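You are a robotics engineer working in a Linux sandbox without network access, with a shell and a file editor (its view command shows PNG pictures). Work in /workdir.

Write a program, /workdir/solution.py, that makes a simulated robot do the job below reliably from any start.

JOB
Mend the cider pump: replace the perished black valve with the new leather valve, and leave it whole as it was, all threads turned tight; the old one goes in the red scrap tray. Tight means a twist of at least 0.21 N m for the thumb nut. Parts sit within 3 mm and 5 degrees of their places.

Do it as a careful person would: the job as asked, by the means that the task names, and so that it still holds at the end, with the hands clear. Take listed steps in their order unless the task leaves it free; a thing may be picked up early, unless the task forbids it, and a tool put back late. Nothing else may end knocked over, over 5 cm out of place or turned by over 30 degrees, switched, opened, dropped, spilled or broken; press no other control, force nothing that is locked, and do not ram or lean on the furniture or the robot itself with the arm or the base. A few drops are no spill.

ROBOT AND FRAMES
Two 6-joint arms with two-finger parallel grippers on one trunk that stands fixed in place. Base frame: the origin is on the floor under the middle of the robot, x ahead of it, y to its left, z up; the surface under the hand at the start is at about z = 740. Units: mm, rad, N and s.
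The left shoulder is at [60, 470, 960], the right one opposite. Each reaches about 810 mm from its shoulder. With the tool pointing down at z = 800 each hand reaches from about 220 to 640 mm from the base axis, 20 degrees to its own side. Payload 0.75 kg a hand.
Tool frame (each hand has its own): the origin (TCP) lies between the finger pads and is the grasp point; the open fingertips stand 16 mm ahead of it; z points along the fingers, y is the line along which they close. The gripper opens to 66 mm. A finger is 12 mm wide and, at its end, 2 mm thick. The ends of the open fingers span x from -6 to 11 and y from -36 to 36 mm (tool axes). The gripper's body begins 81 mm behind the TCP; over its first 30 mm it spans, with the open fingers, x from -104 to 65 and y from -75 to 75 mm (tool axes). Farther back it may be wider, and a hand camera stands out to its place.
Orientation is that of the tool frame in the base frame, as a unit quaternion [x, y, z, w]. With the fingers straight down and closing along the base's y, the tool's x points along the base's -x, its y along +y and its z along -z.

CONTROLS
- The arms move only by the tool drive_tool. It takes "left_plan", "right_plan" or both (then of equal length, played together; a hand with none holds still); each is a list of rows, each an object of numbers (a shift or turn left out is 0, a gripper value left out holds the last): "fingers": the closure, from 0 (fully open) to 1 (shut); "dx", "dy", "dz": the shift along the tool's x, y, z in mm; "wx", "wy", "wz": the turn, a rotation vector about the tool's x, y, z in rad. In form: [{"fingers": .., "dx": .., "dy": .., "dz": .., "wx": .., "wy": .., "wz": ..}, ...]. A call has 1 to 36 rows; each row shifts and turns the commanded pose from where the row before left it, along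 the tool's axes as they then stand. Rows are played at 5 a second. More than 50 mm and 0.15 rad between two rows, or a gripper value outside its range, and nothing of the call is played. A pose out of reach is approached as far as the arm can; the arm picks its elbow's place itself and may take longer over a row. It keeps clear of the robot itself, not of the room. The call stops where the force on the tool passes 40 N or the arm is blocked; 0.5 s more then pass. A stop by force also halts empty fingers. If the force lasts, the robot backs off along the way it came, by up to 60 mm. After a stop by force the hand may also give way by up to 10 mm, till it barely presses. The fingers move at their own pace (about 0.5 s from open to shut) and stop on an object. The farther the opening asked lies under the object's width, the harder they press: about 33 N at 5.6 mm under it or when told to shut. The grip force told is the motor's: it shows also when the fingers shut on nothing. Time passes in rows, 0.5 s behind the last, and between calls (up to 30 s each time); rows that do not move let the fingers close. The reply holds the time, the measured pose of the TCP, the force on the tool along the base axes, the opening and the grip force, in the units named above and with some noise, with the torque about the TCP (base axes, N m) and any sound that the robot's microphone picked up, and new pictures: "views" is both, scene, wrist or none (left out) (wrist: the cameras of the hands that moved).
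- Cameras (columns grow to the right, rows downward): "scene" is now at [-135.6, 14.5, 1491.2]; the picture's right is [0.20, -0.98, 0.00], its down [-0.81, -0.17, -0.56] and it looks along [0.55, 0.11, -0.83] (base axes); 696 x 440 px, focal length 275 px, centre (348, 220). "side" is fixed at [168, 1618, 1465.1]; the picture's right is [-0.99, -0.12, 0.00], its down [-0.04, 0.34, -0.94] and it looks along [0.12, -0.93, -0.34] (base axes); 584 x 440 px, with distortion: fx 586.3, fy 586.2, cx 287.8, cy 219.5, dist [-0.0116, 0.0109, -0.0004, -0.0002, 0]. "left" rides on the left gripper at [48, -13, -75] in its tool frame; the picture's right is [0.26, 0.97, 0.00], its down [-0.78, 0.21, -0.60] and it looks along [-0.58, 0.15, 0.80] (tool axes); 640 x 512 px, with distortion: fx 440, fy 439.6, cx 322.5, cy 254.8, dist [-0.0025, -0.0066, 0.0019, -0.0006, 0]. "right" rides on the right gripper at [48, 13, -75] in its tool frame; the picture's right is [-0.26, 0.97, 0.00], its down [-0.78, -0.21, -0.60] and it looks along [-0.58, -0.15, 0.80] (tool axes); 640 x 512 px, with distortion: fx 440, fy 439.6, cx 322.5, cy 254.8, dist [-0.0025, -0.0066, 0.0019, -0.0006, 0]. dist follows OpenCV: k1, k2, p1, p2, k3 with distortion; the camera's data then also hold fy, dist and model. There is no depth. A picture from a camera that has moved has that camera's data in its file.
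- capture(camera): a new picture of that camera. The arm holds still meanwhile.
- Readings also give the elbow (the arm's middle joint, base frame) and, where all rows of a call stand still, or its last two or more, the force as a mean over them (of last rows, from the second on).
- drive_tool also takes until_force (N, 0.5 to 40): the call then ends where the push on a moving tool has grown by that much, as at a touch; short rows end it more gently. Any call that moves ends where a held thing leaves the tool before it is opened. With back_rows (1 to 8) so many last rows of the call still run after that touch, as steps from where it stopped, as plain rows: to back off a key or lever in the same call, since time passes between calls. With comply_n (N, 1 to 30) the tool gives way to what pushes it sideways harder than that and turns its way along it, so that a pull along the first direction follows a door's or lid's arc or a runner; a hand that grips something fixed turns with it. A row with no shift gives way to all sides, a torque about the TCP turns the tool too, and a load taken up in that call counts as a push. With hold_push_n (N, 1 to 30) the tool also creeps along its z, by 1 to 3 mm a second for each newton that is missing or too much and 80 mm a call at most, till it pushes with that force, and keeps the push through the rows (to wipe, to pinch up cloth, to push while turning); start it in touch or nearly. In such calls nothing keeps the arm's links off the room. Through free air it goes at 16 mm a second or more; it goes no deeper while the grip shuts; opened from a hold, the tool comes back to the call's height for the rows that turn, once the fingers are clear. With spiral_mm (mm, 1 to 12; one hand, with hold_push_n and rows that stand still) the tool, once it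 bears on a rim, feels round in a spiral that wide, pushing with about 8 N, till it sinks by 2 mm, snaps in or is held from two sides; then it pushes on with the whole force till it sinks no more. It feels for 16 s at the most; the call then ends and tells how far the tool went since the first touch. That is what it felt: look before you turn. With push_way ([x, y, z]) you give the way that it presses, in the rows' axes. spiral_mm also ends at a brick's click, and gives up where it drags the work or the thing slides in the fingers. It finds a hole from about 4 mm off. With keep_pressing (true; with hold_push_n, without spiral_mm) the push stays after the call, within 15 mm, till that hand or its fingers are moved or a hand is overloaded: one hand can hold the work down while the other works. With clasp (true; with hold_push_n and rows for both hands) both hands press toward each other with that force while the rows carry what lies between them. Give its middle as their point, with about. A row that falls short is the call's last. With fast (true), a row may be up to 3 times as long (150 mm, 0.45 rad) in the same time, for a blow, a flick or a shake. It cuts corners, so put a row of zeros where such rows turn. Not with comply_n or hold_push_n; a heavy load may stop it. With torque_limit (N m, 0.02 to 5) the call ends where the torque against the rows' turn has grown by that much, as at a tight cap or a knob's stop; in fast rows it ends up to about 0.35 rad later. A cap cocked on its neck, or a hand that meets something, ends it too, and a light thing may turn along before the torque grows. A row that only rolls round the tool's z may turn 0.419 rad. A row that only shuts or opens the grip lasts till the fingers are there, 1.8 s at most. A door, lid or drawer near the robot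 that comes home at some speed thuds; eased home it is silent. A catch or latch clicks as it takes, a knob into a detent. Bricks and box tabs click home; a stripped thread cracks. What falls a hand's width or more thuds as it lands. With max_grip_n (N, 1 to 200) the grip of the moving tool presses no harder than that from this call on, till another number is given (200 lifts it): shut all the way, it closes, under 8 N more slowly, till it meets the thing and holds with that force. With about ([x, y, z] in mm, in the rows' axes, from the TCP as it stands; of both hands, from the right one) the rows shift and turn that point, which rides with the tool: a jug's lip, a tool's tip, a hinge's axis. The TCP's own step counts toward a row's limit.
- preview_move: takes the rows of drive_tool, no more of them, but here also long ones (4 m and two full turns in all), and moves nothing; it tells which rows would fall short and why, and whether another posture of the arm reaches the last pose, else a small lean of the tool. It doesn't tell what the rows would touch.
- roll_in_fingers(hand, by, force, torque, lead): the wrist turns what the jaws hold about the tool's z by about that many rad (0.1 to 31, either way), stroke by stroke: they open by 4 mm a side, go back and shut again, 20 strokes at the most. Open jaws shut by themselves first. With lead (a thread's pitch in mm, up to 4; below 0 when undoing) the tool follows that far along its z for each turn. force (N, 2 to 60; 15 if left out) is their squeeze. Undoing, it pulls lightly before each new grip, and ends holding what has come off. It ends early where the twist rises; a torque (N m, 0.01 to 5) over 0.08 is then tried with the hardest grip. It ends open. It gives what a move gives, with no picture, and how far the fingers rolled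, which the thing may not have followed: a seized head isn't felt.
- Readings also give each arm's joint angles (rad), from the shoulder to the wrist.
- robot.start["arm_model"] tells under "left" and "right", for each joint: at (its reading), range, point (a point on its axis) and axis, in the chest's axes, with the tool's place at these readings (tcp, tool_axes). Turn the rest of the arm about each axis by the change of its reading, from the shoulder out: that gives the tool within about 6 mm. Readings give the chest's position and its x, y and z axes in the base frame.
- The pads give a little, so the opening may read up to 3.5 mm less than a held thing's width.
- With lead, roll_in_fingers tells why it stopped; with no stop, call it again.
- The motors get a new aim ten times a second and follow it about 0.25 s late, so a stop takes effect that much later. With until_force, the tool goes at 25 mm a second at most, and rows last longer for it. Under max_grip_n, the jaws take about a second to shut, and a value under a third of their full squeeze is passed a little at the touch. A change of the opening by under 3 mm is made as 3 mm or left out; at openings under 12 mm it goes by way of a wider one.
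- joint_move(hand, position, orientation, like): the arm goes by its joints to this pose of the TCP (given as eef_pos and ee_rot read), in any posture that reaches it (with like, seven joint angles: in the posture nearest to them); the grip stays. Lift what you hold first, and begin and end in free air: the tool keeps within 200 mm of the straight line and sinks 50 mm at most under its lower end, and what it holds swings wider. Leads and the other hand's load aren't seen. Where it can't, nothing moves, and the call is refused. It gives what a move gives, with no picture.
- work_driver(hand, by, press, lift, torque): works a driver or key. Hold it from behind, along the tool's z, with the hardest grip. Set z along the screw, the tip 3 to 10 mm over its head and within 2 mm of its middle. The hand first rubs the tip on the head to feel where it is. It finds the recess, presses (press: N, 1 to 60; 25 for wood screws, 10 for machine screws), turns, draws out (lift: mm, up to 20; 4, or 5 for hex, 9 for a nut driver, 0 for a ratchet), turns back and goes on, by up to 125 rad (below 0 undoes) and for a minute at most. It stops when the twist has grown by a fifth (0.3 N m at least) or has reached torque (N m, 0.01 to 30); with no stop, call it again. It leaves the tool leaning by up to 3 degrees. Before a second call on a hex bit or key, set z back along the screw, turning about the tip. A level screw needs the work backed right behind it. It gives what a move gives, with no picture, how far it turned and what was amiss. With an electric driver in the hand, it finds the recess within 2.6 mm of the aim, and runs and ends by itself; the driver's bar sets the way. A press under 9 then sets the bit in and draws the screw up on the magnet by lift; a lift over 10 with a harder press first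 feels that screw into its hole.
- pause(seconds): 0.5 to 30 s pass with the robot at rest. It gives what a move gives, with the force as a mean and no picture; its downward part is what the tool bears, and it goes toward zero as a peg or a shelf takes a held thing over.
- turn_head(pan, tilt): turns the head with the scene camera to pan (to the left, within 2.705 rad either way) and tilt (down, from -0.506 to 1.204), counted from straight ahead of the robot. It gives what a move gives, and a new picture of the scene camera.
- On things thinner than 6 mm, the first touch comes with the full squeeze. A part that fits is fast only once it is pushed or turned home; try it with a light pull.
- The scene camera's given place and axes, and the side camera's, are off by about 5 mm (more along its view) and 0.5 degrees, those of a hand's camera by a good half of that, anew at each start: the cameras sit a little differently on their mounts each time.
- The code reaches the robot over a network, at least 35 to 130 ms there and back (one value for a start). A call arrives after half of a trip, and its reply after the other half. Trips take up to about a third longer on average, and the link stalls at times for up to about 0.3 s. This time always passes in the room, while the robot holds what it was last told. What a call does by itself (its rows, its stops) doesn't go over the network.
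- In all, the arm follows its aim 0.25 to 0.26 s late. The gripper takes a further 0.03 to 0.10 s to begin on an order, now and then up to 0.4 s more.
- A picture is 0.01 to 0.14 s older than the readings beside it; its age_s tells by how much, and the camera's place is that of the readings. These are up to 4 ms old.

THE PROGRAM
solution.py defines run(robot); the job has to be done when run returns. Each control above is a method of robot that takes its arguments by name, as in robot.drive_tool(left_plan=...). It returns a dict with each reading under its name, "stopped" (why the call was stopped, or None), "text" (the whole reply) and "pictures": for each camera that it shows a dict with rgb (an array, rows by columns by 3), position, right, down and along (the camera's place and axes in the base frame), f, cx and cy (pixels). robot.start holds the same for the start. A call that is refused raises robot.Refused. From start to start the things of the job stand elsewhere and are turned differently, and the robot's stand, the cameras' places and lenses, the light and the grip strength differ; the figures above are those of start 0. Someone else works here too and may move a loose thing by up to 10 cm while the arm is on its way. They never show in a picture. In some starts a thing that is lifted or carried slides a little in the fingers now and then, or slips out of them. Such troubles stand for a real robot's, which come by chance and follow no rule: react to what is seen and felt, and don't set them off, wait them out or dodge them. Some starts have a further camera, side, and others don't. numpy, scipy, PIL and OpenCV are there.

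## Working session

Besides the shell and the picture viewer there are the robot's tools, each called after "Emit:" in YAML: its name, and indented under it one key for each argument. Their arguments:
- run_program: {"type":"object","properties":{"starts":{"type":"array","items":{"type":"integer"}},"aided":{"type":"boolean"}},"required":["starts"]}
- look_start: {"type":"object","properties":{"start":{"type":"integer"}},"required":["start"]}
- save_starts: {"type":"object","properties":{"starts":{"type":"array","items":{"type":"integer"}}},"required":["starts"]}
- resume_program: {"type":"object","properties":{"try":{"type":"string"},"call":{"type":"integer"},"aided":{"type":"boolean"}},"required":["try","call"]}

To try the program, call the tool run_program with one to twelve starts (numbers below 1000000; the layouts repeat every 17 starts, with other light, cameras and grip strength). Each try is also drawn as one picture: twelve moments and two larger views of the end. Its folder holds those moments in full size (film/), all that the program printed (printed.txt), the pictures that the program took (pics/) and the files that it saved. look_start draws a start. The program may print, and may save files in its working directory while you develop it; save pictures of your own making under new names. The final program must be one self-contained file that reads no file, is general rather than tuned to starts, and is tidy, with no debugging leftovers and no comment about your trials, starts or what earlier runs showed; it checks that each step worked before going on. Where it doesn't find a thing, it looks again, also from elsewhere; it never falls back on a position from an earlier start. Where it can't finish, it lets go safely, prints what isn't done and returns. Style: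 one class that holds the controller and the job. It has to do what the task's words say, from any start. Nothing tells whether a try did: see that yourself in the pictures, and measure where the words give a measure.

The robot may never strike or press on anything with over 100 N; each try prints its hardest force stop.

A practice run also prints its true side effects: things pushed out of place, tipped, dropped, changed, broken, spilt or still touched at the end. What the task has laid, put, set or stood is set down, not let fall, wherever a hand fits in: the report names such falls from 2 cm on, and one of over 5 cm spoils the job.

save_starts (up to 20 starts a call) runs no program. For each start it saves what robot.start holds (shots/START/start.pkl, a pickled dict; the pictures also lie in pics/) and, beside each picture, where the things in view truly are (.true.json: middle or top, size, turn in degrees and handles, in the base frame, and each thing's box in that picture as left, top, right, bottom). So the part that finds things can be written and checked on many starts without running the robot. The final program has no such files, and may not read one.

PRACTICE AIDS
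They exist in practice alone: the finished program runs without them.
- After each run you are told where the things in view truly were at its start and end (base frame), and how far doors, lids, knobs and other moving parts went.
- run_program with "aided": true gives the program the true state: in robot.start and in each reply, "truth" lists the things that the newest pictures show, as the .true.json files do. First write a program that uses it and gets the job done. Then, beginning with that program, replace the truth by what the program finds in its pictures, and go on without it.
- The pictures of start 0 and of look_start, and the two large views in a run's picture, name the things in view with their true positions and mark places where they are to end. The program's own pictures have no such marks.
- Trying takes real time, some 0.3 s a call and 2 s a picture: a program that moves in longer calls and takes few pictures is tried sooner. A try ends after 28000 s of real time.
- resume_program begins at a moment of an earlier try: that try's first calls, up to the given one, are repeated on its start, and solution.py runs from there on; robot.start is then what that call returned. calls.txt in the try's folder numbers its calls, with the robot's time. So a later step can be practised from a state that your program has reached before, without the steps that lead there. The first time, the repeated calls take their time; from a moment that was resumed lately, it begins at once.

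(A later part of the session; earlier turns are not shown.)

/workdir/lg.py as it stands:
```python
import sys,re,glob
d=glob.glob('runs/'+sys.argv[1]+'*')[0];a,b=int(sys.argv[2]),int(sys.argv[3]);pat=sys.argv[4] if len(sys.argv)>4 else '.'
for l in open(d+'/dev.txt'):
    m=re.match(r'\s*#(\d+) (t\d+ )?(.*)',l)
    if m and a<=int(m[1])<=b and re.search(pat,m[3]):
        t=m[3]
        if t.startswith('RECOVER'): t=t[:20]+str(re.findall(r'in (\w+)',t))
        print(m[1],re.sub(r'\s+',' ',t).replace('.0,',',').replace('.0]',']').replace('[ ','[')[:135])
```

View /workdir/v/m1.png

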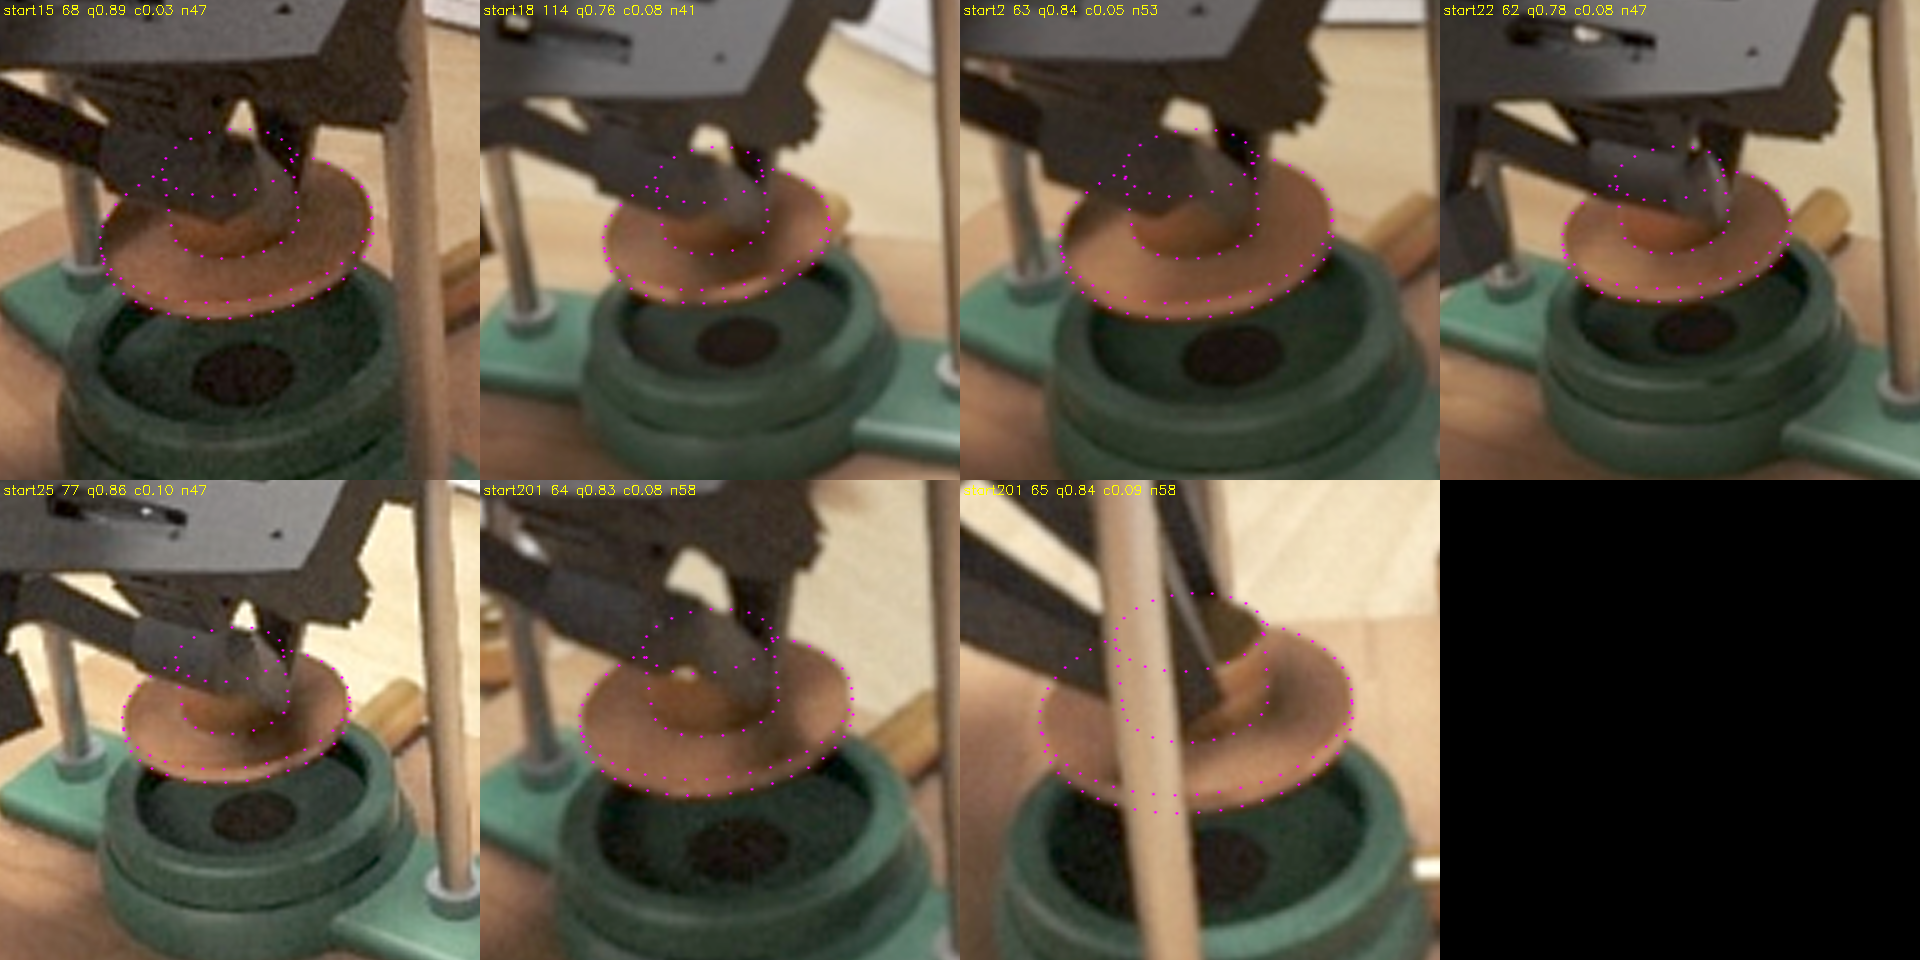

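```bash
cd /workdir && python3 lg.py 044_start202 351 440 | cut -c1-120; echo; python3 lg.py 044_start207 1015 1050 | cut -c1-120; echo; python3 lg.py 044_start210 1425 1445 | cut -c1-120; echo;  python3 lg.py 044_start201 711 730 | cut -c1-120
```

```text
351 v43 guard ok q0.93 c1.00 n391 d [0.9 0.6 -0.2] tilt 0.4 
351 === STEP 6 old valve
352 went left [300. 380. 1060.] off [0. -1. -2.3] 7s
353 went right [406.2 -146. 1091.4] off [-0.6 0.5 -0.8] 3s
354 v44 tray ok q0.90 c0.84 n200 d [589.3 -135.8 745.2] tilt 4.2 
354 discover tray 420 True tilt 0.00
355 went right [494.1 -137.8 914.9] off [-0.5 1.1 0.1] 6s
356 v45 tray ok q0.84 c0.87 n297 d [6.4 1.1 -8.2] tilt 0.4 
358 went right [300. -380. 1060.] off [-0. -1.2 -1.1] 4s
359 went left [191. 414.8 1001.8] off [1.2 -1. -0.1] 2s
360 v46 barrel ok q0.94 c0.87 n142 d [-0.1 -0.2 -0.7] tilt 0.5 
361 went left [154.6 327.1 1027. ] off [0.6 0.7 -0.9] 3s
362 v47 plunger ok q0.81 c0.71 n284 d [-0.8 -0.7 -0.7] tilt 0.7 
362 take old valve left lean 0.60 merit 0.96 to [285. -40. 740.]
364 went left [392.7 111.4 847.3] off [-0.5 -1.5 0.1] 4s
365 v48 foot ok q0.88 c0.67 n555 d [0.1 -0.1 -0.3] tilt 0.2 
365 v48 old valve ok q0.89 c0.87 n112 d [-1.7 0.1 0.9] tilt 0.2 
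366 settle x0 [-0.4 0.1 0.4] [0.2 -0. -0.1]
367 v49 foot ok q0.88 c0.70 n556 d [0.2 0.1 -0.3] tilt 0.1 
367 v49 old valve ok q0.86 c0.99 n121 d [-0.7 0. 0.2] tilt 0.2 
371 settle x3 [-1. -0.3 0.6] [0. 0.2 -0.1]
373 clamp left old valve 24.3 32.6
378 slide to 32 x5: 31.4 aside [0.3 0.5 0.1] [-0.1 -0.3] F [2.5, -4.1, -6.1]
379 v50 old valve ok q0.78 c0.98 n193 d [3.3 -0.5 -0.1] tilt 1.7 
382 went left [286.4 -32.9 795.7] off [-0.6 0.3 -0.5] 10s
383 v51 old valve ok q0.78 c1.00 n197 d [0.1 -0. -1.1] tilt 1.5 
384 settle x0 [0.4 0.5 0.5] [-0.2 0.2 0.1]
389 slide to -14 x5: -0.6 aside [0.7 -0.1 -0.5] [-1.2 2.5] F [-4.8, 8.8, 13.2]
389 release old valve tilt 0.00
393 v52 old valve ok q0.88 c0.98 n207 d [0.3 -0.5 -0.4] tilt 0.2 
393 take old valve right lean 0.60 merit 1.02 to [595.8 -134.8 741.1]
395 went left [300. 380. 1060.] off [0. -0.2 -1.1] 5s
396 went right [308.9 -67.7 804.9] off [-1.7 0.6 0.2] 6s
397 v53 old valve BAD q0.06 c0.02 n175 d [-1.8 -7.9 1. ] tilt 0.0 
397 v53 old valve BAD q0.21 c0.49 n152 d [-16.6 -4.6 35.1] tilt 2.3 
397 RECOVER old valve ['['approach', 'sight']
400 went right [195. -69.4 905.7] off [-0.4 -0.3 -0.7] 5s
401 v54 old valve ok q0.95 c0.56 n93 d [329. -87.8 737.9] tilt 0.3 
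401 discover old valve 180 True tilt 0.00
402 went right [265.9 -107.7 802.4] off [-0.6 0.2 -0.6] 5s
403 v55 old valve ok q0.95 c0.65 n156 d [330.6 -87.4 739.6] tilt 0.4 
403 discover old valve 40 True tilt 0.00
404 went right [418.8 -189.6 1091.4] off [-1.7 -1.1 0.3] 4s
405 v56 tray ok q0.90 c0.82 n200 d [594.4 -132.6 735.3] tilt 1.1 
405 discover tray 420 True tilt 0.00
406 went right [499.2 -134.6 905.1] off [-0. -0.4 -1.1] 6s
407 v57 tray ok q0.77 c0.87 n340 d [2.8 -1.1 0. ] tilt 1.4 
408 went right [237.6 -107.9 905.7] off [-0.8 0.4 1. ] 4s
409 v58 old valve ok q0.94 c0.54 n109 d [328.1 -86.7 739.2] tilt 0.1 
409 discover old valve 180 True tilt 0.00
410 went right [265. -106.7 803.8] off [0.7 -1.1 -1.5] 5s
411 v59 old valve ok q0.97 c0.61 n156 d [330.7 -87. 739.6] tilt 0.5 
411 discover old valve 40 True tilt 0.00
413 went right [300. -380. 1060.] off [-1. 0.4 1. ] 4s
414 went left [190.9 414.6 1001.1] off [0.5 -1. 0.1] 2s
415 v60 barrel ok q0.93 c0.89 n144 d [-1. 0.6 0.2] tilt 0.5 
416 went left [153.8 326.7 1026.3] off [1.4 0.1 -0.9] 2s
417 v61 plunger ok q0.80 c0.69 n284 d [-0.2 1.2 -0.2] tilt 0.8 
417 take old valve right lean 0.60 merit 1.00 to [597.2 -133.7 739.4]
419 went left [300. 380. 1060.] off [0. -2.1 -0. ] 2s
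420 went right [300. -74. 804.9] off [0.4 -0.7 -1.3] 4s
421 v62 old valve ok q0.91 c0.62 n183 d [-1.4 -1.9 0.6] tilt 0.4 
422 settle x0 [0.6 -0.1 -0. ] [0.3 0.1 -0.1]
423 v63 old valve ok q0.90 c0.68 n204 d [0.1 0.4 0.1] tilt 0.3 
425 settle x1 [-0.8 0. -0.4] [-0.5 -0.1 0.1]
427 clamp right old valve 24.5 32.7
430 slide to 22 x3: 21.2 aside [0. -0.2 0.6] [0.4 0.1] F [-0.3, 1.6, -1.3]
431 v64 old valve ok q0.83 c0.92 n183 d [-0.2 -0.1 0.1] tilt 0.7 
432 went right [592.7 -134.4 795.6] off [0.8 -1.8 -0.8] 4s
433 v65 old valve ok q0.79 c0.91 n183 d [-0.2 -0. 0.1] tilt 0.7 
434 settle x0 [1.3 0.5 0.7] [0.5 -0.3 0. ]
438 slide to -14 x4: 6.4 aside [-0.5 0.8 0.4] [-2.6 -1.4] F [-3.1, -3.8, 7.9]
438 release old valve tilt 0.00

1016 settle x2 [-0.8 0.1 1. ] [0.2 -0. 0.1]
1018 clamp right second nut 26.2 33.1
1019 STOP stopped in row 3 (right hand): the torque grew by the amount asked; the commanded pose is now the measured one
1021 v131 foot ok q0.79 c0.79 n192 d [1. -1.2 -0.6] tilt 0.3 
1021 v131 second nut ok q0.92 c0.78 n140 d [0.1 -0.4 -0.5] tilt 0.0 
1030 settle x8 [-7.9 -0.6 -14.9] [-2. 1.7 0.3]
1039 settle x8 [-1.1 -5.4 -14.3] [-0.4 2.3 -0.2]
1039 RECOVER second nut [['recentre', 'centre']
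1043 went right [277.3 -95.7 1025.3] off [-4. 1.8 -8.4] 5s
1044 v132 foot ok q0.81 c0.75 n894 d [0.1 0.5 1.9] tilt 0.4 
1045 went right [331.9 -135.8 1066.2] off [-0.8 0.8 -7.3] 2s
1046 v133 foot ok q0.84 c0.74 n663 d [-0.8 -1. -0.6] tilt 0.3 
1046 v133 second nut ok q0.89 c0.66 n57 d [-1.5 -0.1 -0.1] tilt 0.0 
1046 turning False right span 1.1 lean 0.00
1048 went right [429.4 -122.6 948. ] off [-1.6 0.8 -8.1] 5s
1049 v134 foot ok q0.84 c0.75 n574 d [2.2 -1.2 -0.6] tilt 0.1 
1049 v134 second nut ok q0.94 c0.79 n119 d [-0.5 -0.4 -0.3] tilt 0.0 
1050 settle x0 [1. 0.7 0.4] [0.3 -0.4 -0.1]

1428 settle x8 [-0.5 0.2 1.3] [-0.3 -0.4 0. ]
1437 settle x8 [0.1 -1. 8.3] [-0.7 -0.9 0. ]
1437 RECOVER second nut [['recentre', 'centre']
1441 went left [276.7 93.9 1031.4] off [1.1 -1.7 -1. ] 8s
1442 v195 foot ok q0.85 c0.66 n846 d [0.4 -0.3 0. ] tilt 0.0 
1443 went left [346.2 79.3 1076.4] off [0.2 0.4 -2.9] 3s
1444 v196 foot ok q0.79 c0.65 n576 d [0.4 1.1 -0.5] tilt 0.2 
1444 v196 second nut ok q0.93 c0.83 n58 d [-0.5 -0.2 0.1] tilt 0.0 
1444 turning False left span 0.8 lean 0.04

711 v112 foot ok q0.81 c0.71 n630 d [0.2 -0.2 -1. ] tilt 0.1 
711 v112 head ok q0.77 c0.58 n183 d [408.3 75.6 886. ] tilt 0.5 
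711 rise 0.6
711 === STEP 11 second nut
711 turning True left span 0.6 lean 0.04
711 turning True right span 0.7 lean 0.26
711 take second nut left lean 0.04 merit 0.90 to [429. 21.5 903. ]
713 went right [300. -380. 1060.] off [1. -0.6 0.2] 4s
714 went left [316.8 240.7 792.9] off [-3.1 1.7 0.1] 5s
715 v113 second nut ok q0.84 c0.80 n120 d [3.3 2.1 -2.9] tilt 0.4 
716 settle x0 [1.6 -0.1 -0.7] [0.2 -0.3 0. ]
717 v114 second nut ok q0.86 c0.82 n133 d [-0.3 -0.3 -0.7] tilt 1.0 
720 settle x2 [0.3 0.4 -1.3] [0.1 0.1 -0.1]
722 clamp left second nut 25.0 32.5
724 slide to 22 x2: 23.3 aside [0.1 -0.1 0.3] [-0.1 -0.2] F [4.2, -2.1, -4.6]
725 v115 second nut ok q0.88 c0.80 n97 d [0.3 -0.6 -0.3] tilt 0.8 
725 RECOVER None ['y", l['start_thread', 'bring']
726 went left [316.5 240. 793.6] off [-0.6 -0.2 1. ] 4s
727 v116 second nut ok q0.82 c0.68 n96 d [-0.1 -0. -0. ] tilt 0.4 
728 settle x0 [1.7 -1.4 0.7] [-0.3 -0.4 -0.1]
```

```bash
cd /workdir && cat > t74.py <<'E'
import re,glob,collections,numpy as np
D=collections.defaultdict(list);B=collections.Counter()
for d in glob.glob('runs/04[234]*/dev.txt'):
    for l in open(d):
        m=re.search(r' v\d+ (.*?) (ok|BAD) q([\d.]+) c([\d.]+) n(\d+) d \[ *(\S+)',l)
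        if m:
            n=m[1].replace('first ','').replace('second ','');disc=abs(float(m[6]))>150
            if m[2]=='ok': D[n,disc].append((float(m[3]),float(m[4]),int(m[5])))
            else: B[n,disc]+=1
for k in sorted(D):
    a=np.array(D[k]);print(k,len(a),'bad',B[k],'q',np.percentile(a[:,0],[0,1,5,50]).round(2),'c',np.percentile(a[:,1],[0,1,5,50]).round(2),'n',np.percentile(a[:,2],[0,1,5,50]).round())
E
python3 t74.py
```

```text
('barrel', False) 699 bad 74 q [0.62 0.68 0.76 0.92] c [0.34 0.55 0.62 0.83] n [ 32.  54.  80. 143.]
('barrel', True) 18 bad 352 q [0.62 0.62 0.63 0.88] c [0.56 0.56 0.56 0.82] n [19. 19. 20. 88.]
('foot', False) 2002 bad 133 q [0.51 0.63 0.69 0.81] c [0.32 0.43 0.49 0.65] n [ 91. 175. 242. 540.]
('foot', True) 36 bad 0 q [0.78 0.78 0.8  0.86] c [0.48 0.49 0.52 0.66] n [464. 465. 524. 624.]
('guard', False) 347 bad 36 q [0.6  0.66 0.77 0.88] c [1. 1. 1. 1.] n [ 25.  45.  70. 333.]
('guard', True) 25 bad 47 q [0.6  0.6  0.61 0.79] c [1. 1. 1. 1.] n [ 19.  19.  20. 103.]
('head', True) 54 bad 0 q [0.66 0.68 0.71 0.8 ] c [0.4  0.4  0.44 0.57] n [ 95. 118. 146. 204.]
('new valve', False) 343 bad 76 q [0.6  0.63 0.72 0.88] c [0.1  0.12 0.16 0.37] n [ 21.  28.  39. 121.]
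('new valve', True) 85 bad 117 q [0.6  0.61 0.65 0.95] c [0.08 0.26 0.31 0.5 ] n [21. 24. 27. 67.]
('nut', False) 1596 bad 117 q [0.55 0.6  0.76 0.92] c [0.17 0.35 0.46 0.74] n [ 37.  55.  84. 131.]
('nut', True) 84 bad 73 q [0.56 0.57 0.57 0.79] c [0.22 0.23 0.27 0.62] n [23. 25. 29. 58.]
('old valve', False) 271 bad 51 q [0.57 0.57 0.62 0.89] c [0.24 0.27 0.32 0.83] n [ 26.  32.  82. 120.]
('old valve', True) 37 bad 20 q [0.55 0.56 0.65 0.91] c [0.48 0.49 0.53 0.78] n [ 18.  18.  19. 123.]
('plunger', False) 598 bad 47 q [0.51 0.6  0.73 0.82] c [0.   0.43 0.58 1.  ] n [ 23.  25.  83. 107.]
('plunger', True) 6 bad 33 q [0.51 0.51 0.51 0.56] c [0.   0.   0.   0.23] n [20. 20. 20. 33.]
('tray', False) 129 bad 0 q [0.58 0.66 0.74 0.89] c [0.71 0.72 0.76 0.87] n [281. 283. 296. 315.]
('tray', True) 129 bad 1 q [0.66 0.8  0.84 0.92] c [0.58 0.66 0.68 0.84] n [ 63.  92. 123. 200.]
```

```bash
cd /workdir; ls; wc -l src/*.py
```

```text
D.pkl
S0.pkl
S1.pkl
V.pkl
__pycache__
dbg.py
dev.py
drop.py
e1.py
e11.py
e12.py
e2.py
e3.py
errs.pkl
errs2.pkl
ev.py
exp.py
exp_base.py
fing.pkl
first.pkl
jumps.py
lay.py
lg.py
m0.txt
m1.txt
mk.sh
mock.py
mock2.py
mont.py
o0.txt
pairs.pkl
pics
rep.py
runs
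shots
show.py
solution.py
src
src_c11
src_c12
src_c13
src_c5
src_c7
src_c8
src_c9
src_old
start0
stats.py
t1.py
t10.py
t11.py
t12.py
t13.py
t14.py
t15.py
t16.py
t17.py
t18.py
t19.py
t2.py
t20.py
t21.py
t22.py
t23.py
t24.py
t25.py
t26.py
t27.py
t28.py
t29.py
t3.py
t30.py
t31.py
t32.py
t33.py
t34.py
t35.py
t36.py
t37.py
t38.py
t39.py
t4.py
t40.py
t41.py
t42.py
t43.py
t44.py
t45.py
t46.py
t47.py
t5.py
t50.py
t51.py
t52.py
t53.py
t54.py
t55.py
t6.py
t60.py
t61.py
t62.py
t63.py
t64.py
t65.py
t66.py
t67.py
t68.py
t69.py
t7.py
t70.py
t71.py
t72.py
t73.py
t74.py
t8.py
t9.py
trk.py
v
x1.py
x2.py
x3.py
    93 src/a_geom.py
   141 src/b_solid.py
    99 src/c_parts.py
   294 src/d_view.py
   166 src/e_arm.py
    80 src/f_body.py
   222 src/m_core.py
   293 src/n_world.py
   201 src/o_plan.py
   424 src/p_job.py
     4 src/z_run.py
  2017 total
```

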